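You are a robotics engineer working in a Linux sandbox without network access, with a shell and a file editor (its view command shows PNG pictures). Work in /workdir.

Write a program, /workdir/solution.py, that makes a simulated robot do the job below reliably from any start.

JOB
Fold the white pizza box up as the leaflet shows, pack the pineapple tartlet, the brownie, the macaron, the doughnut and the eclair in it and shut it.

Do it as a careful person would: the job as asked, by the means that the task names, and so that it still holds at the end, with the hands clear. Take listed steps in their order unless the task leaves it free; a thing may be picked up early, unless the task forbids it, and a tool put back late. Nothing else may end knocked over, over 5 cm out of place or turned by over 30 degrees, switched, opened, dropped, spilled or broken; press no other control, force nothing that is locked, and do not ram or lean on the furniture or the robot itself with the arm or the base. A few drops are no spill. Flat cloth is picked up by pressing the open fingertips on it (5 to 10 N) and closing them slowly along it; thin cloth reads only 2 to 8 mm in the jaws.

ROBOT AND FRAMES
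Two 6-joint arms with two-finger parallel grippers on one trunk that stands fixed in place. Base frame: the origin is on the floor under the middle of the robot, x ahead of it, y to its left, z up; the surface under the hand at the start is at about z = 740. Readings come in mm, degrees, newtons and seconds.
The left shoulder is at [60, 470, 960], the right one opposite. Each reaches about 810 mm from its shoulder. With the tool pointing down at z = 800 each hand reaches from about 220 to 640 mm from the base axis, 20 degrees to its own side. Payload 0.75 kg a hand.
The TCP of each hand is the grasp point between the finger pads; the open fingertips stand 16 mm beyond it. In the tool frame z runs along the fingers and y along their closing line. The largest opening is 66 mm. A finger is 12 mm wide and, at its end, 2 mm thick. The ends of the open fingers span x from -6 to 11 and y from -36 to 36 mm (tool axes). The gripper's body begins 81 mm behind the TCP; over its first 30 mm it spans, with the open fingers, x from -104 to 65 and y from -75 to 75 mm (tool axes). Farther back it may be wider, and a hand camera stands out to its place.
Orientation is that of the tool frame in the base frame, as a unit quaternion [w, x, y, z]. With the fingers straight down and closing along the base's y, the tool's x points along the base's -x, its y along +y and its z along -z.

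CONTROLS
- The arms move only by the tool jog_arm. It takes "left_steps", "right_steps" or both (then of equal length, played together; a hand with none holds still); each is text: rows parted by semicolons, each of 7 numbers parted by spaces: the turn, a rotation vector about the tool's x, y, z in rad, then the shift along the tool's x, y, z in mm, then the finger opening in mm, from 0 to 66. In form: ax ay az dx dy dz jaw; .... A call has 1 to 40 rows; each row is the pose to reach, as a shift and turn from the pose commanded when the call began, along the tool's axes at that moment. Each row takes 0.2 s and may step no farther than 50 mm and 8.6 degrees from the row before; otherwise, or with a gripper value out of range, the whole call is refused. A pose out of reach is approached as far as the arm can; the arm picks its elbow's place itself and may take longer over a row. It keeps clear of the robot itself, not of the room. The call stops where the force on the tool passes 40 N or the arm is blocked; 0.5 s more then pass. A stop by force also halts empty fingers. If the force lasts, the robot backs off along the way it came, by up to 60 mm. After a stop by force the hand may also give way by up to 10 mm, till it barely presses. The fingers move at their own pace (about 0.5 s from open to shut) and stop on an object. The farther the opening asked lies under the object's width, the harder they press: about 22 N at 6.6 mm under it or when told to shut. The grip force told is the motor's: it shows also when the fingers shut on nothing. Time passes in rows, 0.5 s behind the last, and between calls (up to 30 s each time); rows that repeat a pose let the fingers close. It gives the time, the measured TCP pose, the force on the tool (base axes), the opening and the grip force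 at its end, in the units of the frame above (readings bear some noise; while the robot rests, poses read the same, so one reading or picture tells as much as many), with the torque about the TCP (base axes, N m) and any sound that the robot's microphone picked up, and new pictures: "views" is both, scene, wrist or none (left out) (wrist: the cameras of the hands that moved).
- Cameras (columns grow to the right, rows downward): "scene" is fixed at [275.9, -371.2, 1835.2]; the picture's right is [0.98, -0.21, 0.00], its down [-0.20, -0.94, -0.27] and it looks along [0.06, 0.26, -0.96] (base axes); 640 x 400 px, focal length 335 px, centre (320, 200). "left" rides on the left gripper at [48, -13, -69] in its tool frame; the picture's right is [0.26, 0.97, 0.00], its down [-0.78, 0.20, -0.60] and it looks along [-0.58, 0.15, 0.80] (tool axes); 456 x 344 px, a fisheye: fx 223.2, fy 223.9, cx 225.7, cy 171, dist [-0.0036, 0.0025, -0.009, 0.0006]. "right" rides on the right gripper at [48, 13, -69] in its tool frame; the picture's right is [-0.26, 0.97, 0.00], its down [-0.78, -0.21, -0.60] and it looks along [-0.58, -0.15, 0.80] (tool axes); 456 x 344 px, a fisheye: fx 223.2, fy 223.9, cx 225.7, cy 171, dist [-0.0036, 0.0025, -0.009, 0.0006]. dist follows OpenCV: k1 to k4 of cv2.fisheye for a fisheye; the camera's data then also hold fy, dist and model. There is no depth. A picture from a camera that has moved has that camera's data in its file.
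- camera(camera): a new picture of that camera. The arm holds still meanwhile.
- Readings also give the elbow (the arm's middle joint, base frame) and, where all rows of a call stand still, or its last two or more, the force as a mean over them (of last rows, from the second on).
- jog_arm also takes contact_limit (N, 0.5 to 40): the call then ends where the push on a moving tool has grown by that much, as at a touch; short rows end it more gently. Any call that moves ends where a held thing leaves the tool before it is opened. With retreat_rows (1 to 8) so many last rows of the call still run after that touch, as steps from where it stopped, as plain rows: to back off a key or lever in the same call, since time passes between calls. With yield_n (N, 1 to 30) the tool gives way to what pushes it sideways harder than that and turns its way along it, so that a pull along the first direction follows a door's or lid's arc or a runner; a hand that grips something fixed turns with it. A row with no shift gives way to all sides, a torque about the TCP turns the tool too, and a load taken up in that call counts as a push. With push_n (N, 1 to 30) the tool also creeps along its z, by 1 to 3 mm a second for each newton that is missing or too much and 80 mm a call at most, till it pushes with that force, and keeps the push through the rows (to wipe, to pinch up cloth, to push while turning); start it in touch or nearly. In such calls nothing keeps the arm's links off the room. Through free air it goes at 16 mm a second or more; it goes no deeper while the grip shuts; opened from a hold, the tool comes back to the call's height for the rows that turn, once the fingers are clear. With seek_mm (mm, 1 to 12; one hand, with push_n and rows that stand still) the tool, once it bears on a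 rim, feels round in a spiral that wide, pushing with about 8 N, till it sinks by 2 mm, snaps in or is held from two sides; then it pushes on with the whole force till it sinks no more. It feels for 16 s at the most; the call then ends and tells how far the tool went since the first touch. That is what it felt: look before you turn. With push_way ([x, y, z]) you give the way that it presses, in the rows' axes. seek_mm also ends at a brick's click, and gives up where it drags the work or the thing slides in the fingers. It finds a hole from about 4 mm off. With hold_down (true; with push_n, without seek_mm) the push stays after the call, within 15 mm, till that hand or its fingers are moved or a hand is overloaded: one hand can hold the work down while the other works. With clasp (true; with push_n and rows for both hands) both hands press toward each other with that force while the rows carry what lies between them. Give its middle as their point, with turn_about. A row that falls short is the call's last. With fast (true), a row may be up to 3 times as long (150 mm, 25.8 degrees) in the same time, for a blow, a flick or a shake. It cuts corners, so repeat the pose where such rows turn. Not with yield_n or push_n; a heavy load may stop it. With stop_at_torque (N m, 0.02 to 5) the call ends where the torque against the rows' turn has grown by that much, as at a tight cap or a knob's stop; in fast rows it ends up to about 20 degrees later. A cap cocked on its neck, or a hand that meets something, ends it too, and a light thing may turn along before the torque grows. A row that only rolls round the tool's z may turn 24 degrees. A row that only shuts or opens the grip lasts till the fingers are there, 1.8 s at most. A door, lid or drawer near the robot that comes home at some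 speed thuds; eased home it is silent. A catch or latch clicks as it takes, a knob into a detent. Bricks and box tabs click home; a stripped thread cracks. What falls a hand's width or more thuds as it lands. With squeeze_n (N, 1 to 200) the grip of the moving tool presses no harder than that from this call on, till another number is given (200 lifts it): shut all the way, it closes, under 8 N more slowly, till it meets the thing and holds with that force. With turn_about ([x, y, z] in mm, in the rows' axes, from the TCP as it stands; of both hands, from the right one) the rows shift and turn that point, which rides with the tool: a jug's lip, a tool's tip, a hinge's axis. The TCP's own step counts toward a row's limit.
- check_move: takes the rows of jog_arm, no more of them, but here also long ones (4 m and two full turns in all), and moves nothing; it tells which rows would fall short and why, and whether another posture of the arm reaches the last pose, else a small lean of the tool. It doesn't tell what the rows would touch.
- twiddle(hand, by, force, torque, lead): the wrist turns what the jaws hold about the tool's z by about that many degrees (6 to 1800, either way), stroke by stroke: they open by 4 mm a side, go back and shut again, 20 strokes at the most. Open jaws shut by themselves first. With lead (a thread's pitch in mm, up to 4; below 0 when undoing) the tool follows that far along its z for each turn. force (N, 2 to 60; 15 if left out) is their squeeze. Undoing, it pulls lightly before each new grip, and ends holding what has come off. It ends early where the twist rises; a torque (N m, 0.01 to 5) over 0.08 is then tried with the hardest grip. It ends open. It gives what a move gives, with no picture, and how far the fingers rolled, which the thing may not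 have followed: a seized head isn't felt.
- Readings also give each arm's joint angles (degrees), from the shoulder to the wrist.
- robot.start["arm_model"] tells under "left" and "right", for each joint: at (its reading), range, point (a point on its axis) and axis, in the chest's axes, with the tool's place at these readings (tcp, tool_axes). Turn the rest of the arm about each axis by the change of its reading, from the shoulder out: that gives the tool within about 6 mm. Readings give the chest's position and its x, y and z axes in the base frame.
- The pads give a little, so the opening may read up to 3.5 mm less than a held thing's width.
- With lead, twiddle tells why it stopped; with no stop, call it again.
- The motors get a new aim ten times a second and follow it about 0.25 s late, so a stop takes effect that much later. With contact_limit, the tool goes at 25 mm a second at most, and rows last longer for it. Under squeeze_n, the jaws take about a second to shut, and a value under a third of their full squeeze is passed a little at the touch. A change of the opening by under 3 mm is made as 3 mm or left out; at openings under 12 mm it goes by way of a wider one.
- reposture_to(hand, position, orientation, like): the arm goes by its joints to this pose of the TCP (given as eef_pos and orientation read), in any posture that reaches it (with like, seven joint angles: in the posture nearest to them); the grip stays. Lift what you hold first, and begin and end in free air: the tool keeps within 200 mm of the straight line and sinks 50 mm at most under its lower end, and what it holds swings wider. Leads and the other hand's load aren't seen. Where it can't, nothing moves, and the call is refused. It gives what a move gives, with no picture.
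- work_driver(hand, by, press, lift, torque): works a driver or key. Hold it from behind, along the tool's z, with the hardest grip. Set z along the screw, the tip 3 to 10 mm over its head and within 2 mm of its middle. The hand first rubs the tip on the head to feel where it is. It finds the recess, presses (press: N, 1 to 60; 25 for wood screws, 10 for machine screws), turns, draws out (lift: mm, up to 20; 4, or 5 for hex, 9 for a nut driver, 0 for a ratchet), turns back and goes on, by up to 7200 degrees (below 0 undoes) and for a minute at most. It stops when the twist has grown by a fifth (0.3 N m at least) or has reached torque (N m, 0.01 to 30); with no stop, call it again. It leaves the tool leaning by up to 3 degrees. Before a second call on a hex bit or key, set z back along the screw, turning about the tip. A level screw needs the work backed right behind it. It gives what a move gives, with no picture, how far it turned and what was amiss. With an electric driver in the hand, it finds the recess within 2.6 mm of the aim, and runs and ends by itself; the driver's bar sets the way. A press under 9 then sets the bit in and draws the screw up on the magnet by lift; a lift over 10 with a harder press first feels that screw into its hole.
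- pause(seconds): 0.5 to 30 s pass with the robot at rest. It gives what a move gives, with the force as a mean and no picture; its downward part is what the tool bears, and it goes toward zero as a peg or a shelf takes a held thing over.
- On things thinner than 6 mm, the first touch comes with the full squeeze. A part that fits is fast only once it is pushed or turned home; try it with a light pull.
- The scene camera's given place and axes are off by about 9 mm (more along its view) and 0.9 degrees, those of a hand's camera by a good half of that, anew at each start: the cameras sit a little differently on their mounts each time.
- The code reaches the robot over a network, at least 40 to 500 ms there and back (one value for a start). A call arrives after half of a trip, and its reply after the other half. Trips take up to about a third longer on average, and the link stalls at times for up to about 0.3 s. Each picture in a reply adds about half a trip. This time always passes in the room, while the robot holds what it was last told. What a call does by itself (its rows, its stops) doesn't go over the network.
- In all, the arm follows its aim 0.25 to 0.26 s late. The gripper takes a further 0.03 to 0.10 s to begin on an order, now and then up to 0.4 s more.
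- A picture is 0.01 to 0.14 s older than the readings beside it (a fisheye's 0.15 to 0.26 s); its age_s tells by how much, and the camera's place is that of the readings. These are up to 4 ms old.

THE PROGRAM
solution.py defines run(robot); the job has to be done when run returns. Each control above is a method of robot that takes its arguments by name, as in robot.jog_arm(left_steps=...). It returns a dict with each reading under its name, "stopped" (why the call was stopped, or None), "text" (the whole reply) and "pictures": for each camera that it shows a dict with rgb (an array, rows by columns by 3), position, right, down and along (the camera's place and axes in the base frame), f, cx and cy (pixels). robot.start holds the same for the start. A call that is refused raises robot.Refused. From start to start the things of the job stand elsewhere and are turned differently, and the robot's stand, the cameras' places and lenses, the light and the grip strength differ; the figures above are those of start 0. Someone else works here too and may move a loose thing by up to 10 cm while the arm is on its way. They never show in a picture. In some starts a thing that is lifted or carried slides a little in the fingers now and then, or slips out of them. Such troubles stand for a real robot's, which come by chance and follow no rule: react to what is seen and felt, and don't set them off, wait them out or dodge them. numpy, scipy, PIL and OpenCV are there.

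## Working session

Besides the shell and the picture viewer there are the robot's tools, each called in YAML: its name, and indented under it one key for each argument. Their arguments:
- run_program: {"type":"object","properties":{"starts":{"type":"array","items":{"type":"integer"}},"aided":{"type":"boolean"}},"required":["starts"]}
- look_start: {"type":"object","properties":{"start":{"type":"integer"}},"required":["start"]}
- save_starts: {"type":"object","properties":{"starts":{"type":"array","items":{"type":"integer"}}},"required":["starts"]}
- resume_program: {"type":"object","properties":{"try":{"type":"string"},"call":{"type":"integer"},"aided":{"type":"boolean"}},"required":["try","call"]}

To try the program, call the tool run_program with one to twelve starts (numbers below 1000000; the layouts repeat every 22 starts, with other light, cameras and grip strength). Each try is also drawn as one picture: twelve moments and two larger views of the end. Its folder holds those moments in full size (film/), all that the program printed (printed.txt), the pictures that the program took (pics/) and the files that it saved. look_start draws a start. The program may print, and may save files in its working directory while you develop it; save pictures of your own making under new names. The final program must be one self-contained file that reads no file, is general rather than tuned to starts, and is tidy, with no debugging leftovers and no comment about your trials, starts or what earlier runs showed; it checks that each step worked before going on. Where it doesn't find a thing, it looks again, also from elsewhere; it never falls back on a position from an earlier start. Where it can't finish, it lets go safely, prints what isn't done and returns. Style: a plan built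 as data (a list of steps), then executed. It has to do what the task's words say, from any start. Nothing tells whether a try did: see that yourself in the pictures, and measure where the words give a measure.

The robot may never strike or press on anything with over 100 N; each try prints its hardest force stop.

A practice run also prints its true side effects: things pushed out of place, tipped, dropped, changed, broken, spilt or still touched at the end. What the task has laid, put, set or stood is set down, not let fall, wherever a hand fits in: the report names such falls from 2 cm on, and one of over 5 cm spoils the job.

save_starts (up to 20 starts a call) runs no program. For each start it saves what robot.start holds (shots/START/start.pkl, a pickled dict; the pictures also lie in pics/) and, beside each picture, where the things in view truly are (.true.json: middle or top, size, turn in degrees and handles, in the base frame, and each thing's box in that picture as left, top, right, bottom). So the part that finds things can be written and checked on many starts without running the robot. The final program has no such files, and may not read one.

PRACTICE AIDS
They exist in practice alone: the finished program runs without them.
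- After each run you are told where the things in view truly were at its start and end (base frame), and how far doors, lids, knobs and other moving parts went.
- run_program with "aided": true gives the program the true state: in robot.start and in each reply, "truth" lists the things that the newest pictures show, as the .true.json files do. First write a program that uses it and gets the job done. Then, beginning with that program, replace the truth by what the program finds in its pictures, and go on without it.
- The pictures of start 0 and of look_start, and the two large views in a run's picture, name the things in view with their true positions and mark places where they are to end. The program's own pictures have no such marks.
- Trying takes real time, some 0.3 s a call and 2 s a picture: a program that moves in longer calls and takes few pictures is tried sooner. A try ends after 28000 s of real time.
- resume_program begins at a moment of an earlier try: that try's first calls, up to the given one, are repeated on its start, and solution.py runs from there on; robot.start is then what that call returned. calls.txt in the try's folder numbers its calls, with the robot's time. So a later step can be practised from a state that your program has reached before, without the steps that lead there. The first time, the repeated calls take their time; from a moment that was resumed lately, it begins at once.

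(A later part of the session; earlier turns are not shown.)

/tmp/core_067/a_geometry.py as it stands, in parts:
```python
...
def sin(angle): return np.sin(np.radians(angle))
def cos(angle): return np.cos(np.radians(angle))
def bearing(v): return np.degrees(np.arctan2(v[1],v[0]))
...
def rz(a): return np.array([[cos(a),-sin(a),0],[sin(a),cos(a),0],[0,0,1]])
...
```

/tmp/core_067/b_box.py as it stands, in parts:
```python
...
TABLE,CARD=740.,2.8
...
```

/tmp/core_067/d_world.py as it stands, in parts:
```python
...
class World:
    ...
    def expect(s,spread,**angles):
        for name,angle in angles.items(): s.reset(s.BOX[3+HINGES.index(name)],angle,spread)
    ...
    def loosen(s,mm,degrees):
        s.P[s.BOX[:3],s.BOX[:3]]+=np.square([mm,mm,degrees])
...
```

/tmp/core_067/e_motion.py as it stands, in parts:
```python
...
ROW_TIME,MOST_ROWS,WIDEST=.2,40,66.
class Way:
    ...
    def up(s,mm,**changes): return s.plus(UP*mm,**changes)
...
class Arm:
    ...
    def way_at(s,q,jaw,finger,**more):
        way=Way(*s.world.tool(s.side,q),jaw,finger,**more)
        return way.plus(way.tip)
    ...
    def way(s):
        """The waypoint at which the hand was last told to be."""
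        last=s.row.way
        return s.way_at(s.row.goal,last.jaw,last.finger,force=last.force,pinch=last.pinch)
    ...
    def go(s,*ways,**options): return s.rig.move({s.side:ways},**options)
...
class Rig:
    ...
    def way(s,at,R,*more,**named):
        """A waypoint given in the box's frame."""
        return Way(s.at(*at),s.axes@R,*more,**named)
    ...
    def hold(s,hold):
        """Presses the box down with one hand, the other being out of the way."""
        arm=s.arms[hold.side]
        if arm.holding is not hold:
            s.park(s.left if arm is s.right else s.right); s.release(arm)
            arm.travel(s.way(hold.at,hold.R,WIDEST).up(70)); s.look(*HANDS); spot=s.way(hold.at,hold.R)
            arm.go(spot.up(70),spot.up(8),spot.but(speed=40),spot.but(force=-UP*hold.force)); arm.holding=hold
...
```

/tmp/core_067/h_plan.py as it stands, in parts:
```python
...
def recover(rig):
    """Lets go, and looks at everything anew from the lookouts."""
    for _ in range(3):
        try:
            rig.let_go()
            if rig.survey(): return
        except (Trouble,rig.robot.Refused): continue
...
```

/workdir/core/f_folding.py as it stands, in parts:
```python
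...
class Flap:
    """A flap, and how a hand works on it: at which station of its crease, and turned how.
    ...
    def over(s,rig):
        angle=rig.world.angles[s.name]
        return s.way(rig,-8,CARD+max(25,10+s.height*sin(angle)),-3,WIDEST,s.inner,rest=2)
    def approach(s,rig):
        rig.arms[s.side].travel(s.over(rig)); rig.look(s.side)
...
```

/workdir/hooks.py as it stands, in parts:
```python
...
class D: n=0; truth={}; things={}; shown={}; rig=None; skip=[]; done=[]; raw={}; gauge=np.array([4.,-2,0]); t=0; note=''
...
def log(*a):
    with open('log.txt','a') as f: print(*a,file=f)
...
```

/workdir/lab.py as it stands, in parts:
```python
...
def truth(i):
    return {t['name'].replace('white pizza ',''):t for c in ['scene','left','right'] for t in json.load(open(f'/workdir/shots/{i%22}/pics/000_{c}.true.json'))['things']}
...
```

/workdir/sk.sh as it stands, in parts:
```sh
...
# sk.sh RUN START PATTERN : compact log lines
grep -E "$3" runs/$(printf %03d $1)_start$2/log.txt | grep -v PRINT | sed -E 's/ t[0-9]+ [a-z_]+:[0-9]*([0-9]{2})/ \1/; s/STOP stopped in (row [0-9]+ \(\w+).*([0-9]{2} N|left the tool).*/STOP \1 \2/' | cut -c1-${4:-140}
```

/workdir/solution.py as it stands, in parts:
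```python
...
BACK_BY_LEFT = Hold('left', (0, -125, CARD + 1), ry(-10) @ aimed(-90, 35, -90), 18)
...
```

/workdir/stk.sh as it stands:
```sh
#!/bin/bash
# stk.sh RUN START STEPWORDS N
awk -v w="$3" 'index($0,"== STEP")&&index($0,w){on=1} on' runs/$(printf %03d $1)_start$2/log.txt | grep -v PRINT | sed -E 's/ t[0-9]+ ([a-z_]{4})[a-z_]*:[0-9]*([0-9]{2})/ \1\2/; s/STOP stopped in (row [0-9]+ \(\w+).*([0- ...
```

```bash
cd /workdir; sed -E 's/ t[0-9]+ [a-z_]+:[0-9]*//' runs/071_start26/log.txt | cut -c1-150 | head -70; grep -n "def stroke" -A22 runs/071_start26/solution.py | tail -5
```

```text
== STEP fold the far wing of the lid at call 212
#213 |r 91,-294,26 off 2,1,-2 w63/66 F 3,2,3
  see 214 r 64 0.69 m40 [414.6  13.1   0.8] err [ 0.6 -1.9 -0.2] 0.2s
TRY dip 0 squeeze 6.5 5 23
#215 |r 88,-294,1 off 0,1,-2 w56/57 F 8,2,18
#216 |r 89,-294,1 off 1,1,-2 w52/52 F 19,6,24
   grip 6.3
#217 |r 88,-295,3 off 0,0,-1 w18/51 F 1,2,4 P415,14,0
   lean 29.0 grip 0.0 0.1
#218 |r 90,-295,29 off 1,0,1 w64/66 F -15,-5,3
  see 219 r 65 0.72 m43 [415.5  12.5   0.1] err [ 0.5 -1.5  0.1] 0.1s
TRY dip 2 squeeze 9 5 23
#220 |r 90,-295,3 off 2,0,0 w56/57 F 10,4,23 P415,14,1
#221 |r 96,-295,1 off 8,0,-1 w48/52 F 25,7,19
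   grip 6.9
#222 |r 87,-300,1 off -1,-5,-1 w46/46 F 21,4,6 P417,13,-1
   lean -2.7881671874986758 grip 7.0 1.1
#223 |r 87,-300,2 off -1,-5,-1 w46/46 F 18,2,8 wingF=4
   lean 0.0 grip 7.2 3.9
#224 |r 87,-300,2 off -1,-5,-1 w46/46 F 20,3,9 wingF=8
   lean 4.0 grip 7.0 8.3
#225 |r 86,-300,2 off -2,-5,-1 w46/46 F 20,4,8 wingF=14
   lean 9.0 grip 6.0 13.5
#226 |r 86,-299,2 off -2,-4,-2 w30/46 F 2,-1,14 wingF=0
   lean 14.0 grip 0.6 0.1
#227 |r 89,-296,28 off 0,-1,0 w65/66 F -13,-4,2
  see 228 r 65 0.71 m41 [416.6  11.3  -1.3] err [-0.4 -1.7 -0.3] 0.0s
TRY dip 4 squeeze 9 5 23
#229 |r 90,-295,5 off 2,0,2 w56/57 F -6,-3,20
#230 |r 98,-296,3 off 10,-1,0 w48/52 F 15,3,21
   grip 6.1
#231 |r 90,-298,3 off 2,-3,-1 w11/46 F 1,-2,4 P419,12,-3 wingF=7
   lean 29.0 grip 0.0 6.7
#232 |r 90,-295,28 off 1,0,0 w64/66 F -13,-5,2 P419,13,-3
  see 233 r 66 0.66 m35 [418.7  11.9  -2.9] err [-0.3 -1.1  0.1] wingF=2~1(7) 0.2s
1264-            arm.go(*[pinning(lean, arm.width - 1, self.pull, pinch=True) for lean in leans])
1265-        else:
1266-            leans = [5]
1267-        held = arm.width > span - 12
1268-        arm.go(pinning(leans[-1], min(WIDEST, arm.width + 20), down=14), pinning(leans[-1] * 0.6, wide, down=8),
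```

```bash
cd /workdir; cat > inject.py <<'E'
def stroke(s,rig,squeeze=3,tilt=0,yaw0=0,wig=0,dip=0,v=None,roll=None,pull=5,wdown=18,upto=12.3):
    keep=dict(vars(s)); s.tilt=tilt
    if v: s.station=(s.station[0],v)
    if roll: s.roll=roll; s.inner=-np.sign(roll)
    if v or roll: s.approach(rig)
    def pinning(lean,jaw,inward=0.,down=23,yaw=0,**more):
        w=s.way(rig,-9,CARD+1.8*max(0,sin(lean))+4.8*abs(sin(tilt))*.7,lean,jaw,s.inner,inward,down,**more); w.R=rz(yaw+yaw0)@w.R; return w
    arm=rig.arms[s.side]; span=(9+s.height)/cos(yaw0); wide=min(WIDEST,span+12)
    first=bearing([span,-CARD-.5]); log('TRY',s.name,dict(squeeze=squeeze,tilt=tilt,yaw0=yaw0,wig=wig,dip=dip,v=v,roll=roll,pull=pull))
    def note():
        a,b=(arm.way_at(arm.q,arm.width,k).at for k in (s.inner,-s.inner)); th=D.truth.get(s.name)
        out.append(f"{th}:{b[2]-a[2]+2.8-43.8*sin(th):.1f}/{arm.width:.1f}")
    out=[]
    arm.go(pinning(first,wide,down=0).up(5),pinning(first,wide,down=0,speed=25),pinning(first+1.5,span+4,down=5,rest=1),pinning(first+1.5,span+4,down=16))
    arm.go(pinning(first+1.5,span-1,4,16,pinch=True,rest=5),squeeze_n=7 if wig else squeeze); w=arm.width; note()
    arm.go(pinning(first-dip,w-1,pull,wdown,pinch=True,rest=2)); note()
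    if wig:
        for y in (wig,-wig,wig,-wig,0): arm.go(pinning(first-dip,w-1,pull,wdown,yaw=y,pinch=True,rest=1)); note()
    out.append('|')
    for lean in [-2,0,2,4,5.5,7,8.5,10]:
        arm.go(pinning(lean,w-1,pull,pinch=True),squeeze_n=squeeze); note()
        if arm.width<w-12 or D.truth[s.name]>upto: break
    log('RES',*out)
    arm.go(pinning(lean,min(WIDEST,arm.width+20),down=14),pinning(lean*.6,wide,down=8),pinning(5,wide,down=0).up(4),s.over(rig),squeeze_n=200)
    vars(s).update(keep); rig.world.expect(1,**{s.name:0}); rig.world.loosen(5,1.5); s.approach(rig); log('RES rest',D.truth[s.name],D.truth['pose'])
def push_over(s,rig,top):
    s.approach(rig)
    for a in [dict(),dict(dip=1.5),dict(tilt=22,dip=1),dict(tilt=-22,dip=1),dict(v=-235),dict(yaw0=12),dict(yaw0=-12),dict(wig=5),dict(wig=5,dip=1.5),dict(roll=90)]:
        try: stroke(s,rig,**a)
        except Trouble as e: log('RES trouble',e); recover(rig); rig.hold(BACK_BY_LEFT); s.approach(rig)
    raise SystemExit
Flap.push_over=push_over
E
python build.py dev resume=068_start26:212 && echo ok
```

```text
1997 lines; long: []
ok
```

resume_program:
  try: "068_start26"
  call: 212
  aided: true

```text
start 26: the program ran to its end; ended at 727 s after 131 calls; force stops 0; side effects: sweets box back is still touched; picture: runs/076_start26/film.png
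truly, at the start (base frame, mm): white pizza box middle [383.0, -135.0, 741.0], turned 151.0 degrees; pineapple tartlet middle [483.0, 260.0, 756.0], turned 17.0 degrees; white pizza box inside top [382.0, -137.0, 743.0], turned 151.0 degrees; brownie middle [386.0, 230.0, 755.0], turned 29.0 degrees; macaron middle [465.0, 339.0, 756.0], turned 17.0 degrees; doughnut middle [434.0, 412.0, 754.0], turned 17.0 degrees; eclair middle [351.0, 348.0, 755.0], turned 25.0 degrees; white pizza box right front ear middle [336.0, 42.0, 741.0], turned to 0.0 degrees (shut 90.0, open 0.0); white pizza box front wall middle [447.0, -20.0, 741.0], turned to -0.0 degrees (shut 90.0, open 0.0); white pizza box right side middle [272.0, -73.0, 741.0], turned to 0.0 degrees (shut 90.0, open 0.0); white pizza box wall top middle [461.0, 5.0, 741.0], turned to -0.0 degrees (shut 90.0, open 0.0); white pizza box inner wall middle [475.0, 30.0, 741.0], turned to 0.0 degrees (shut 90.0, open 0.0); baking tray middle [413.0, 320.0, 746.0], turned 17.0 degrees; white pizza box left front ear middle [558.0, -82.0, 741.0], turned to -0.0 degrees (shut 90.0, open 0.0); white pizza box left side middle [494.0, -197.0, 741.0], turned to 0.0 degrees (shut 90.0, open 0.0); white pizza box right back ear middle [208.0, -189.0, 741.0], turned to 0.0 degrees (shut 90.0, open 0.0)
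truly, at the end (base frame, mm): white pizza box middle [432.0, 8.0, 741.0], turned 169.0 degrees; pineapple tartlet middle [483.0, 260.0, 756.0], turned 17.0 degrees; white pizza box inside top [432.0, 6.0, 743.0], turned 169.0 degrees; brownie middle [386.0, 230.0, 755.0], turned 29.0 degrees; macaron middle [465.0, 339.0, 756.0], turned 17.0 degrees; doughnut middle [434.0, 412.0, 754.0], turned 17.0 degrees; eclair middle [351.0, 348.0, 755.0], turned 25.0 degrees; white pizza box back wall middle [407.0, -122.0, 741.0], turned to 0.1 degrees (shut 90.0, open 0.0); white pizza box left lid wing middle [498.0, -272.0, 742.0], turned to 0.5 degrees (shut 90.0, open 0.0); white pizza box right back ear middle [342.0, -80.0, 766.0], turned to 88.9 degrees (shut 90.0, open 0.0); white pizza box left back ear middle [485.0, -107.0, 767.0], turned to 91.1 degrees (shut 90.0, open 0.0); white pizza box lid middle [383.0, -247.0, 741.0], turned to -0.0 degrees (shut 90.0, open 0.0); white pizza box right side middle [333.0, 27.0, 767.0], turned to 91.2 degrees (shut 90.0, open 0.0); white pizza box left side middle [532.0, -11.0, 767.0], turned to 89.6 degrees (shut 90.0, open 0.0); white pizza box lid flap middle [360.0, -367.0, 742.0], turned to 0.5 degrees (shut 90.0, open 0.0); white pizza box right lid wing middle [289.0, -232.0, 762.0], turned to 94.2 degrees (shut 90.0, open 0.0)
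truly, parts that move: white pizza box right front ear turns from 90 (shut) to 0 (open) degrees: 0 at the start, 0 to 0 on the way, 0 at the end; white pizza box front wall turns from 90 (shut) to 0 (open) degrees: -0 at the start, -0 to -0 on the way, -0 at the end; white pizza box right side turns from 90 (shut) to 0 (open) degrees: 0 at the start, 0 to 91.4 on the way, 91.2 at the end; white pizza box wall top turns from 90 (shut) to 0 (open) degrees: -0 at the start, -0 to -0 on the way, -0 at the end; white pizza box inner wall turns from 90 (shut) to 0 (open) degrees: 0 at the start, 0 to 98.3 on the way, 98.3 at the end; white pizza box left front ear turns from 90 (shut) to 0 (open) degrees: -0 at the start, -0 to -0 on the way, -0 at the end; white pizza box left side turns from 90 (shut) to 0 (open) degrees: 0 at the start, 0 to 89.8 on the way, 89.6 at the end; white pizza box right back ear turns from 90 (shut) to 0 (open) degrees: 0 at the start, 0 to 89.1 on the way, 88.9 at the end
end t727 cpu4 12 steps
```

```bash
cd /workdir; grep -h "RES\|TRY" runs/076_start26/log.txt | cut -c1-260
```

```text
TRY wingF {'squeeze': 3, 'tilt': 0, 'yaw0': 0, 'wig': 0, 'dip': 0, 'v': None, 'roll': None, 'pull': 5}
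RES 0.8:0.5/46.9 0.0:0.1/46.9 | 1.2:0.0/46.9 3.5:-0.0/46.9 5.7:0.0/46.6 7.8:0.1/46.6 8.3:0.6/46.6 0.4:5.7/30.8
RES rest 0.4 [416.  14.   0.]
TRY wingF {'squeeze': 3, 'tilt': 0, 'yaw0': 0, 'wig': 0, 'dip': 1.5, 'v': None, 'roll': None, 'pull': 5}
RES 1.2:0.5/46.2 0.0:-0.8/45.3 | 2.1:-0.2/45.5 4.1:-0.2/45.5 5.9:-0.1/45.5 8.0:0.0/45.3 8.4:0.7/45.3 0.4:5.6/29.5
RES rest 0.4 [418.  13.  -2.]
TRY wingF {'squeeze': 3, 'tilt': 22, 'yaw0': 0, 'wig': 0, 'dip': 1, 'v': None, 'roll': None, 'pull': 5}
RES 1.3:0.3/50.6 0.0:-0.4/48.4 | 1.9:-0.0/48.0 4.2:-0.0/48.0 5.8:-0.0/48.0 8.1:0.1/47.7 0.5:6.5/42.5 0.5:5.7/30.8
RES rest 0.5 [419.  12.  -3.]
TRY wingF {'squeeze': 3, 'tilt': -22, 'yaw0': 0, 'wig': 0, 'dip': 1, 'v': None, 'roll': None, 'pull': 5}
RES 1.4:-0.1/52.4 0.3:-0.9/49.1 | 1.5:0.0/49.3 3.9:0.0/49.3 6.0:0.0/49.3 7.7:0.5/49.1 8.4:1.2/49.1 0.4:6.2/35.2
RES rest 0.4 [421.  12.  -4.]
TRY wingF {'squeeze': 3, 'tilt': 0, 'yaw0': 0, 'wig': 0, 'dip': 0, 'v': -235, 'roll': None, 'pull': 5}
RES 0.6:0.4/52.4 0.0:-0.2/52.4 | 1.6:-0.1/52.1 4.0:-0.2/52.1 6.6:-0.2/51.9 9.0:-0.2/51.9 10.1:0.2/51.9 0.2:7.4/40.7 0.2:6.2/27.9
RES rest 0.2 [421.  11.  -4.]
TRY wingF {'squeeze': 3, 'tilt': 0, 'yaw0': 12, 'wig': 0, 'dip': 0, 'v': None, 'roll': None, 'pull': 5}
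RES 0.5:0.8/51.9 -0.0:-0.1/51.9 | 1.3:-0.1/51.9 3.9:-0.2/51.7 6.5:-0.2/51.7 8.8:-0.3/51.7 10.0:0.3/51.7 0.1:6.9/39.6
RES rest 0.1 [422.  11.  -5.]
TRY wingF {'squeeze': 3, 'tilt': 0, 'yaw0': -12, 'wig': 0, 'dip': 0, 'v': None, 'roll': None, 'pull': 5}
RES 1.0:0.6/49.7 0.0:0.3/49.5 | 1.4:0.3/49.5 3.3:0.3/49.5 5.7:0.2/49.5 7.8:0.5/49.5 0.5:5.0/31.5
RES rest 0.5 [425.  10.  -7.]
TRY wingF {'squeeze': 3, 'tilt': 0, 'yaw0': 0, 'wig': 5, 'dip': 0, 'v': None, 'roll': None, 'pull': 5}
RES 1.1:0.3/52.1 -0.0:-0.2/52.1 0.0:-0.2/48.4 0.1:-0.1/48.2 0.0:-0.2/46.0 0.1:-0.1/46.0 0.1:-0.2/45.1 | 1.8:-0.2/44.4 3.8:-0.2/44.2 6.0:-0.2/44.2 8.0:-0.1/44.2 9.2:0.1/44.2 9.6:0.8/44.2 0.2:5.4/20.5
RES rest 0.2 [427.  10.  -8.]
TRY wingF {'squeeze': 3, 'tilt': 0, 'yaw0': 0, 'wig': 5, 'dip': 1.5, 'v': None, 'roll': None, 'pull': 5}
RES 1.0:0.4/50.2 -0.0:-0.7/44.2 0.0:-0.2/39.2 -0.0:-0.2/37.2 -0.0:-0.1/32.3 0.2:0.4/30.8 -0.0:0.2/30.6 | 0.9:1.2/30.6
RES rest 0.1 [431.   9. -10.]
TRY wingF {'squeeze': 3, 'tilt': 0, 'yaw0': 0, 'wig': 0, 'dip': 0, 'v': None, 'roll': 90, 'pull': 5}
RES 0.7:0.6/51.7 0.0:-0.2/51.7 | 1.7:-0.3/51.7 4.2:-0.3/51.7 6.5:-0.3/51.5 7.6:0.6/51.5 0.5:5.9/39.6
RES rest 0.5 [432.   8. -11.]
```

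```bash
cd /workdir; for rs in "66 0" "66 1" "66 6" "66 9" "68 33" "68 32" "66 18"; do echo "== $rs"; ./stk.sh $rs "far wing" 22 | grep -E "stro" | head -4; done; echo; for rs in "68 26" "68 22" "66 0" ; do echo "== N $rs"; ./stk.sh $rs "near wing" 32 | grep -E "stro" | head -4; done
```

```text
== 66 0
#214 stro52 |r 90,-295,3 off 2,0,0 w56/57 F 12,4,21
#215 stro54 |r 90,-295,3 off 2,0,0 w50/52 F 15,4,26
#216 stro58 |r 86,-299,4 off -2,-4,0 w45/49 F 20,4,6 P416,11,-1 wingF=36
#217 stro62 |r 90,-296,28 off 1,-1,1 w65/66 F -15,-6,1 wingF=14
== 66 1
#165 stro52 |r 89,-296,3 off 1,-1,0 w57/57 F 1,0,20 P416,12,0
#166 stro54 |r 90,-296,3 off 2,-1,0 w54/52 F 16,4,25
#167 stro58 |r 87,-298,3 off -1,-3,0 w47/54 F 19,6,6 P417,11,-1 wingF=36
#168 stro62 |r 88,-295,27 off -1,0,-1 w66/66 F -17,-7,2 wingF=13
== 66 6
#192 stro52 |r 89,-295,3 off 1,0,0 w57/57 F 12,4,21
#193 stro54 |r 90,-295,3 off 2,0,0 w55/52 F 20,6,22
#194 stro58 |r 89,-297,4 off 1,-2,0 w46/54 F 19,8,5 P417,15,0 wingF=37
#195 stro62 |r 88,-294,28 off -1,1,0 w66/66 F -17,-6,2 wingF=14
== 66 9
#204 stro52 |r 90,-295,3 off 2,0,0 w57/57 F 11,4,20
#205 stro54 |r 91,-295,3 off 3,0,0 w51/52 F 10,1,24
#206 stro58 |r 87,-298,4 off -1,-3,0 w47/50 F 17,4,6 P423,10,-1 wingF=37
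#207 stro62 |r 90,-294,30 off 1,1,2 w66/66 F -14,-5,3 wingF=13
== 68 33
#171 stro58 |r 88,-295,3 off 0,0,0 w56/57 F 5,1,21
#172 stro60 |r 90,-295,3 off 2,0,0 w51/52 F 14,4,26
#173 stro64 |r 86,-298,4 off -2,-3,0 w46/50 F 15,5,7 P410,16,0 wingF=36
#174 stro68 |r 88,-296,28 off -1,-1,1 w66/66 F -15,-7,2 wingF=13
== 68 32
#180 stro58 |r 88,-295,3 off 0,0,1 w57/57 F 4,1,21
#181 stro60 |r 91,-295,3 off 3,0,0 w49/52 F 13,2,24
#182 stro64 |r 89,-297,4 off 1,-2,0 w17/48 F 2,0,4 P410,12,-1 wingF=3
#183 stro68 |r 90,-296,28 off 1,-1,1 w64/66 F -17,-5,2
== 66 18
#186 stro52 |r 89,-294,3 off 1,1,0 w57/57 F 7,2,22
#187 stro54 |r 91,-294,2 off 3,1,0 w49/52 F 13,3,26
#188 stro58 |r 94,-296,5 off 6,-1,2 w0/48 F 2,1,4 P414,13,-1
#189 stro62 |r 89,-295,28 off 0,0,1 w65/66 F -14,-6,2

== N 68 26
#200 stro58 |r -94,-234,3 off -6,1,1 w57/57 F -5,2,28
#201 stro60 |r -96,-234,3 off -8,1,0 w43/52 F -13,-1,23
#202 stro64 |r -94,-235,3 off -6,0,-1 w41/42 F -19,-5,19 P414,15,1 wingN=34
#203 stro68 |r -89,-234,30 off 0,1,2 w64/66 F 7,7,-6 wingN=12
== N 68 22
#150 stro58 |r -92,-236,2 off -4,-1,-1 w56/57 F 1,6,27
#151 stro60 |r -92,-236,2 off -4,-1,0 w48/52 F -11,-4,21
#152 stro64 |r -93,-238,3 off -5,-3,0 w28/47 F -9,-3,6 P413,10,0 wingN=6
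#153 stro68 |r -89,-235,29 off 0,0,1 w64/66 F 7,8,-5 P413,11,0
== N 66 0
#199 stro52 |r -92,-235,3 off -4,0,0 w57/57 F 1,7,26
#200 stro54 |r -93,-235,3 off -5,0,0 w47/52 F -11,-5,20
#201 stro58 |r -92,-235,3 off -4,0,-1 w44/46 F -18,-6,18 P415,11,0 wingN=36
#202 stro62 |r -90,-235,29 off -1,0,1 w65/66 F 8,8,-6 P414,11,0 wingN=13
```

```bash
cd /workdir; grep -n "pinch" core/*.py | grep -v f_folding | cut -c1-210; for s in 22 26 28 32 33; do echo == $s; grep -B3 "STOP" runs/068_start$s/log.txt | grep -v PRINT | sed -E 's/ t[0-9]+ ([a-z_]{6})[a-z_]*:[0-9]*([0-9]{2})/ \1\2/; s/STOP stopped in (row [0-9]+ \(\w+).*([0-9]{2} N|left the tool).*/STOP \1 \2/' | grep -B2 " N$" | cut -c1-170; done; cat runs/067_start*/printed.txt | grep -c Trouble; grep -H Trouble runs/067_start*/printed.txt | cut -c1-150 | grep -v start26
```

```text
core/e_motion.py:6:    The hand exerts force there. With pinch the jaws are told to shut, and jaw is the width they should meet. rest
core/e_motion.py:9:    def __init__(s,at,R,jaw=0.,finger=0,force=(0,0,0),pinch=False,speed=120.,rest=0,free=False):
core/e_motion.py:11:        s.jaw,s.finger,s.pinch=jaw,finger,pinch
core/e_motion.py:25:    return Way(at,a.R@rotmat(rotvec(a.R.T@b.R)*part),jaw,finger,force,b.pinch)
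core/e_motion.py:41:        return s.way_at(s.row.goal,last.jaw,last.finger,force=last.force,pinch=last.pinch)
core/e_motion.py:84:            tcp,R=forward(s.side,s.command); jaw=0 if row.way.pinch else np.clip(row.way.jaw,0,WIDEST)
core/e_motion.py:96:        start,goal=s.way.but(force=(0,0,0),pinch=False),s.eased(goal); box=box_solids(s.world.pose,s.world.angles)
core/e_motion.py:188:            s.release(arm); way=arm.here.but(jaw=min(WIDEST,arm.width+14*arm.way.pinch))
core/g_packing.py:121:        arm.go(take.plus(-.7*miss,speed=40,rest=1)); arm.go(arm.way.but(jaw=pastry.width,pinch=True,rest=6),squeeze_n=4)
core/g_packing.py:123:        arm.go(arm.way.but(jaw=WIDEST,pinch=False,rest=2),squeeze_n=200)
core/g_packing.py:136:    def holding(v,z,**more): return rig.way((u,v,z+height),aimed(-90,CARRY_TILT),pastry.width,pinch=True,**{'speed':150,**more})
core/g_packing.py:144:    clear=arm.way.but(jaw=min(WIDEST,pastry.width+9),pinch=False,rest=2)
== 22
== 26
== 28
#51 stroke60 |r -95,-61,3 off -2,-1,0 w65/59 F -14,-7,23
#52 stroke64 |r -104,-68,4 off -11,-8,0 w26/64 F -7,-4,4
#53 stroke68 |r -97,-65,3 off -4,-5,-25 w55/66 F -9,-4,13 P413,-83,-1 STOP row 2 (left 40 N
== 32
== 33
11
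runs/067_start22/printed.txt:Trouble with "fold the far wing of the lid": the flap does not rise
runs/067_start25/printed.txt:Trouble with "fold the near wing of the lid": stopped in row 7 (right hand): the force on the tool passed its limit at 42
runs/067_start28/printed.txt:Trouble with "fold up the near side wall": stopped in row 7 (right hand): the force on the tool passed its limit at 40 N 
runs/067_start32/printed.txt:Trouble with "fold up the near side wall": stopped in row 7 (right hand): the force on the tool passed its limit at 41 N 
runs/067_start33/printed.txt:Trouble with "fold up the far side wall": stopped in row 12 (left hand): the force on the tool passed its limit at 40 N (
```

```bash
cd /workdir; cat ed.py; cat core/g_packing.py
```

```text
def sub(p,*pairs):
    p=p if '/' in p or p.endswith('.py') else __import__('glob').glob(f'/workdir/core/{p}_*.py')[0]; t=open(p).read()
    for a,b in pairs:
        assert t.count(a)>=1,a; t=t.replace(a,b)
    open(p,'w').write(t)
def between(p,first,last,new):
    p=p if '/' in p or p.endswith('.py') else __import__('glob').glob(f'/workdir/core/{p}_*.py')[0]; t=open(p).read(); a=t.index(first); b=t.index(last,a) if last else len(t)
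    open(p,'w').write(t[:a]+new+t[b:])
'## Finding the pastries'
class Pastry(namedtuple('Pastry','name length width height rounding symmetry spot level least layers')):
    """A pastry: its size, the turn that repeats its outline (0 if round), and its spot in the box.

    layers paint it from the rim inward: depth, redness, yellowness and lightness. level is the height at which
    these colours show, and least the likeness from which it counts as seen.
    """
TARTLET=Pastry('pineapple tartlet',49,49,25,24.5,0,(-40,-57),20,.52,((0,.22,.5,-.55),(4,.18,.72,-.3),(19,.5,.65,-.7)))
BROWNIE=Pastry('brownie',40,40,22,3,90,(-40,4),12,.68,((0,.26,.1,-1),(8,.27,.22,-.85)))
MACARON=Pastry('macaron',42,42,24,21,0,(-40,60),14,.58,((0,.44,-.17,0),))
DOUGHNUT=Pastry('doughnut',56,56,21,28,0,(40,-49),14,.45,((0,.01,.03,.28),(18,.04,.07,-.1),(22,.15,.22,-1.25)))
ECLAIR=Pastry('eclair',80,28,22,14,180,(42,40),12,.58,((0,.3,.38,-.6),(4,.34,.16,-1)))
PASTRIES=(TARTLET,BROWNIE,MACARON,DOUGHNUT,ECLAIR)
Stand=namedtuple('Stand','foot turn')
FOOT,GRAIN=TABLE+3.5,2.
def softened(colours): return cv2.GaussianBlur(np.float32(colours),(0,0),1.)*np.float32([3,1.6,1])
def plan_view(picture):
    """Points at the pastries' middle height, and how much redder, yellower and lighter than its ground each looks.

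    Also tells at which of them a pastry would be seen whole and from above.
    """
    (x,y,z),plane=picture.eye,FOOT+12; steep=.8*(z-plane); reach=steep+55
    y,x=np.mgrid[max(y-reach,-200):min(y+reach,620):GRAIN,max(x-reach,185):min(x+reach,680):GRAIN]
    points=np.stack([x,y,np.full(x.shape,plane)],-1); pixels=picture.project(points)
    colours=np.log(sample(cv2.GaussianBlur(np.float32(picture.rgb),(0,0),.8),pixels)+6)@np.float32([[1,0,.33],[-1,1,.33],[0,-1,.33]])
    seen=((pixels>1)&(pixels<np.array(picture.rgb.shape[1::-1])-2)).all(-1); lit=seen&(sample(picture.clear,pixels)>1)
    inland=ndimage.binary_erosion(seen,iterations=18,border_value=1)
    colours-=np.median(colours[lit] if lit.any() else colours,0); black=~lit&(cv2.blur(colours[...,0],(3,3))<.1)
    fingers=ndimage.binary_propagation(ndimage.binary_erosion(black,iterations=5),mask=black)
    seen&=~ndimage.binary_dilation(fingers,iterations=2)
    ground=(cv2.medianBlur(np.uint8(np.clip(colours*lit[...,None]*[250,250,100]+128,0,255)),61)-128.)/[250,250,100]
    whole=inland&(cv2.blur(np.float32(seen),(23,23))>.85)&(length((points-picture.eye)[...,:2])<steep)&(x>235)
    return points,softened(np.clip(colours-ground,-1.35,[1,1.2,.35])*seen[...,None]),whole
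def portrait(pastry,turn):
    """What plan_view should give for a pastry, and which cells count."""
    y,x=np.mgrid[-52:53:GRAIN,-52:53:GRAIN]
    corner=np.abs(np.dstack([x,y])@rz(turn)[:2,:2])-np.array([pastry.length,pastry.width])/2+pastry.rounding
    inset=pastry.rounding-length(np.maximum(corner,0))-np.minimum(corner.max(2),0); look=np.zeros((*x.shape,3))
    for depth,*colour in pastry.layers: look+=np.clip((inset-depth)/2+1,0,1)[...,None]*(colour-look)
    return softened(look),np.float32(np.clip(inset/4+(1.3 if pastry is DOUGHNUT else 2.6),0,1))
def sightings(picture,plan,pastry):
    """The likenesses (1 is perfect, 0 bare ground) and stands at which the plan view looks like the pastry."""
    (points,colours,whole),turns,scores=plan,np.arange(0,pastry.symmetry or 1,7.5),[]
    for turn in turns:
        look,counts=portrait(pastry,turn)
        overlap=sum(cv2.filter2D(colours[...,k],-1,look[...,k]*counts) for k in range(3))
        scores.append((2*overlap-cv2.filter2D(np.square(colours).sum(2),-1,counts))/(np.square(look).sum(2)*counts).sum())
    scores=np.array(scores); best=scores.max(0)
    for row,column in np.argwhere(whole&(best>.2)&(best==ndimage.maximum_filter(best,15))):
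        near=np.s_[max(0,row-4):row+5,max(0,column-4):column+5]; weights=np.maximum(scores[:,near[0],near[1]]-best[row,column]+.05,0)
        point=picture.ground(picture.project(np.average(points[near],(0,1),weights.sum(0))),FOOT+pastry.level)
        turn=turns[scores[:,row,column].argmax()]; turn+=np.average(wrapped(turns-turn,pastry.symmetry or 1),weights=weights.sum((1,2)))
        yield best[row,column],Stand(point-pastry.level*UP,turn)
class Stock:
    """Where the pastries stand. Those in the box are kept in its frame, so that they move with it."""
    def __init__(s,rig): s.rig,s.loose,s.packed,s.searches=rig,{},{},0
    @property
    def stands(s):
        return {**s.loose,**{pastry:Stand(s.rig.at(*foot),turn+s.rig.world.pose[2]) for pastry,(foot,turn) in s.packed.items()}}
    def forget(s,pastry): s.loose.pop(pastry,None); s.packed.pop(pastry,None)
    def note(s,pastry,stand):
        s.forget(pastry); foot=s.rig.local(stand.foot)
        if np.abs(foot[:2]).max()<106-pastry.width/2: s.packed[pastry]=Stand(foot,stand.turn-s.rig.world.pose[2])
        else: s.loose[pastry]=stand
    def glance(s):
        """Notes the pastries that the left camera sees, and tells which these are. Expected ones need less likeness."""
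        picture=s.rig.world.view(s.rig.shot('left')); plan,known,options,seen=plan_view(picture),s.stands,[],{}
        for pastry in PASTRIES:
            for likeness,stand in sightings(picture,plan,pastry):
                expected=pastry in known and length(stand.foot-known[pastry].foot)<16
                if likeness+.2*expected>pastry.least and (expected or pastry not in s.packed): options.append((likeness+.1*expected,pastry,stand))
        for _,pastry,stand in sorted(options,key=lambda option:-option[0]):
            if pastry not in seen and all(length(stand.foot-other)>32 for other in seen.values()):
                seen[pastry]=stand.foot; s.note(pastry,stand)
        return seen
    def confirm(s,pastry,within):
        """Tells whether the pastry is seen where it was; forgets where it was if it is not seen at all."""
        before,now=s.stands[pastry].foot,s.glance().get(pastry)
        if now is None: s.forget(pastry)
        return now is not None and length(now-before)<within
TRAY_VIEWS=[Way((410,y,1000),aimed(-90,0),WIDEST,rest=2) for y in (390,290,190)]
OTHER_VIEWS=[Way((x,y,940),aimed(0,0),WIDEST,rest=2) for x,y in ((340,230),(440,200),(540,230),(540,400),(440,430),(340,400))]
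def box_view(rig): return rig.way((0,20,240),aimed(-90,0),WIDEST,rest=2)
def find_pastries(rig,*pastries):
    """Looks from one place after the other until it knows where the pastries stand. Each search begins elsewhere."""
    def missing(): return [pastry.name for pastry in pastries if pastry not in rig.stock.stands]
    first=rig.stock.searches%len(TRAY_VIEWS); rig.stock.searches+=bool(missing())
    for view in (*TRAY_VIEWS[first:],*TRAY_VIEWS[:first],box_view(rig),*OTHER_VIEWS):
        if missing(): rig.release(rig.left); rig.left.travel(view); rig.stock.glance()
    if missing(): raise Trouble('not to be seen: '+', '.join(missing()))
'## Packing'
CARRY_TILT,GRIP_HEIGHT,OVER_PASTRIES,OVER_RIM=12.,8.,37.,63.
LEAFLET=np.vstack([block((590,900),(-100,500),(TABLE,)),block((780,900),(-100,500),(TABLE+265,))])
PLATFORM=block((-100,170),(-610,610),(790,833))
FURNITURE=[Placed(Solid(corners,15.),np.eye(3),np.zeros(3)) for corners in (LEAFLET,PLATFORM)]
def pastry_solid(pastry,stand):
    ring=[(1,1),(1,-1),(-1,1),(-1,-1)] if pastry.symmetry else [(cos(a),sin(a)) for a in range(0,360,30)]
    corners=[(a*pastry.length/2,b*pastry.width/2,z) for a,b in ring for z in (0,pastry.height)]
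    return Placed(Solid(np.array(corners)),rz(stand.turn),stand.foot)
def obstacles(rig,pastry):
    """The other pastries and the panels of the box."""
    others=[pastry_solid(*pair) for pair in rig.stock.stands.items() if pair[0] is not pastry]
    return others+box_solids(rig.world.pose,rig.world.angles)[1:]
def grasp(rig,pastry):
    """The waypoint for taking a pastry that keeps the hand farthest from everything else."""
    arm,stand,around,options=rig.left,rig.stock.stands[pastry],obstacles(rig,pastry),[]
    for heading in stand.turn+np.arange(0,360,pastry.symmetry or 15):
        way=arm.eased(Way(stand.foot+UP*GRIP_HEIGHT,aimed(heading,CARRY_TILT),min(WIDEST,pastry.width+18))); q=arm.joints(way)
        if q is not None and arm.joints(arm.eased(way.up(70))) is not None:
            room=gap(finger_solids(way),around,12)+arm.clearance(way,FURNITURE,24)
            strain=abs(wrapped(heading-rig.world.pose[2]+90))/30+max(0,abs(q[5])-140)/3+max(0,q[4]-110)/2
            options.append((room-strain,way))
    if not options: rig.stock.forget(pastry); raise Trouble(f'the {pastry.name} is out of reach')
    return max(options,key=lambda option:option[0])[1]
def pick_up(rig,pastry):
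    """Makes sure of the pastry's place from above and from close by, and grips it gently. Tells if it holds it."""
    arm=rig.left; arm.travel(grasp(rig,pastry).up(70,rest=2))
    if not rig.stock.confirm(pastry,25): return False
    take=grasp(rig,pastry); arm.go(take.up(28,rest=2)); miss=(arm.here.at-arm.way.at)*[1,1,0]
    if rig.stock.confirm(pastry,10):
        arm.go(take.plus(-.7*miss,speed=40,rest=1)); arm.go(arm.way.but(jaw=pastry.width,pinch=True,rest=6),squeeze_n=4)
        if pastry.width-15<arm.width<pastry.width+6: return True
        arm.go(arm.way.but(jaw=WIDEST,pinch=False,rest=2),squeeze_n=200)
    arm.go(arm.way.up(50))
    return False
def free_spot(rig,pastry):
    """The pastry's spot in the box or, if something lies there, the nearest one with room for it and the fingers."""
    def room(spot):
        way=rig.way((*spot,CARD+GRIP_HEIGHT),aimed(-90,CARRY_TILT),pastry.width+9)
        return gap([pastry_solid(pastry,Stand(rig.at(*spot,CARD),rig.world.pose[2]+90)),*finger_solids(way)],around,5)
    around=obstacles(rig,pastry); spots=[pastry.spot]+[(u,v) for u in range(-60,61,12) for v in range(-72,73,12)]
    spots.sort(key=lambda spot:length(np.subtract(spot,pastry.spot)))
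    return next((spot for spot in spots if room(spot)>=5),None) or max(spots,key=room)
def put_in(rig,pastry):
    """Carries the pastry low, lifts it over the front wall, sets it down and looks whether it lies there."""
    def holding(v,z,**more): return rig.way((u,v,z+height),aimed(-90,CARRY_TILT),pastry.width,pinch=True,**{'speed':150,**more})
    arm,stock,reach=rig.left,rig.stock,pastry.length/2+8
    height=arm.here.at[2]-FOOT; stock.forget(pastry); u,v=free_spot(rig,pastry)
    if rig.local(arm.way.at)[1]>HALF_DEPTH+reach+30:
        arm.go(arm.way.up(OVER_PASTRIES-3,speed=80),holding(HALF_DEPTH+reach+25,OVER_PASTRIES),slips=0)
        rig.world.loosen(2,.6); rig.world.find([rig.shot('right')]); rising=holding(HALF_DEPTH+reach,OVER_RIM)
    else: rising=arm.way.up(OVER_RIM,speed=80)
    arm.go(rising,holding(max(v,98-reach),OVER_RIM),holding(v,OVER_PASTRIES-3),holding(v,CARD-1.5,speed=50,rest=1),slips=0)
    clear=arm.way.but(jaw=min(WIDEST,pastry.width+9),pinch=False,rest=2)
    arm.go(clear,clear.up(35,speed=100),clear.up(70,jaw=WIDEST,speed=120,rest=2),squeeze_n=200)
    stock.note(pastry,Stand(rig.at(u,v,CARD),rig.world.pose[2]+90)); stock.confirm(pastry,16)
def pack(rig,pastry):
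    """Takes a pastry from wherever it stands into the box."""
    bring_to(rig,PACKING_PLACE); rig.park(rig.right); rig.release(rig.left)
    for _ in range(5):
        find_pastries(rig,pastry)
        if pastry in rig.stock.packed: return
        if pick_up(rig,pastry): return put_in(rig,pastry)
    raise Trouble(f'the {pastry.name} is not to be gripped')
def look_over(rig):
    """Makes sure that all the pastries lie in the box, looking closely at any that does not show from high up."""
    rig.left.travel(box_view(rig)); rig.look(*HANDS); seen=rig.stock.glance()
    for pastry in PASTRIES:
        if pastry not in seen:
            rig.left.travel(Way(rig.stock.stands[pastry].foot+UP*85,rig.axes@aimed(-90,CARRY_TILT),WIDEST,rest=2)); rig.stock.confirm(pastry,16)
```

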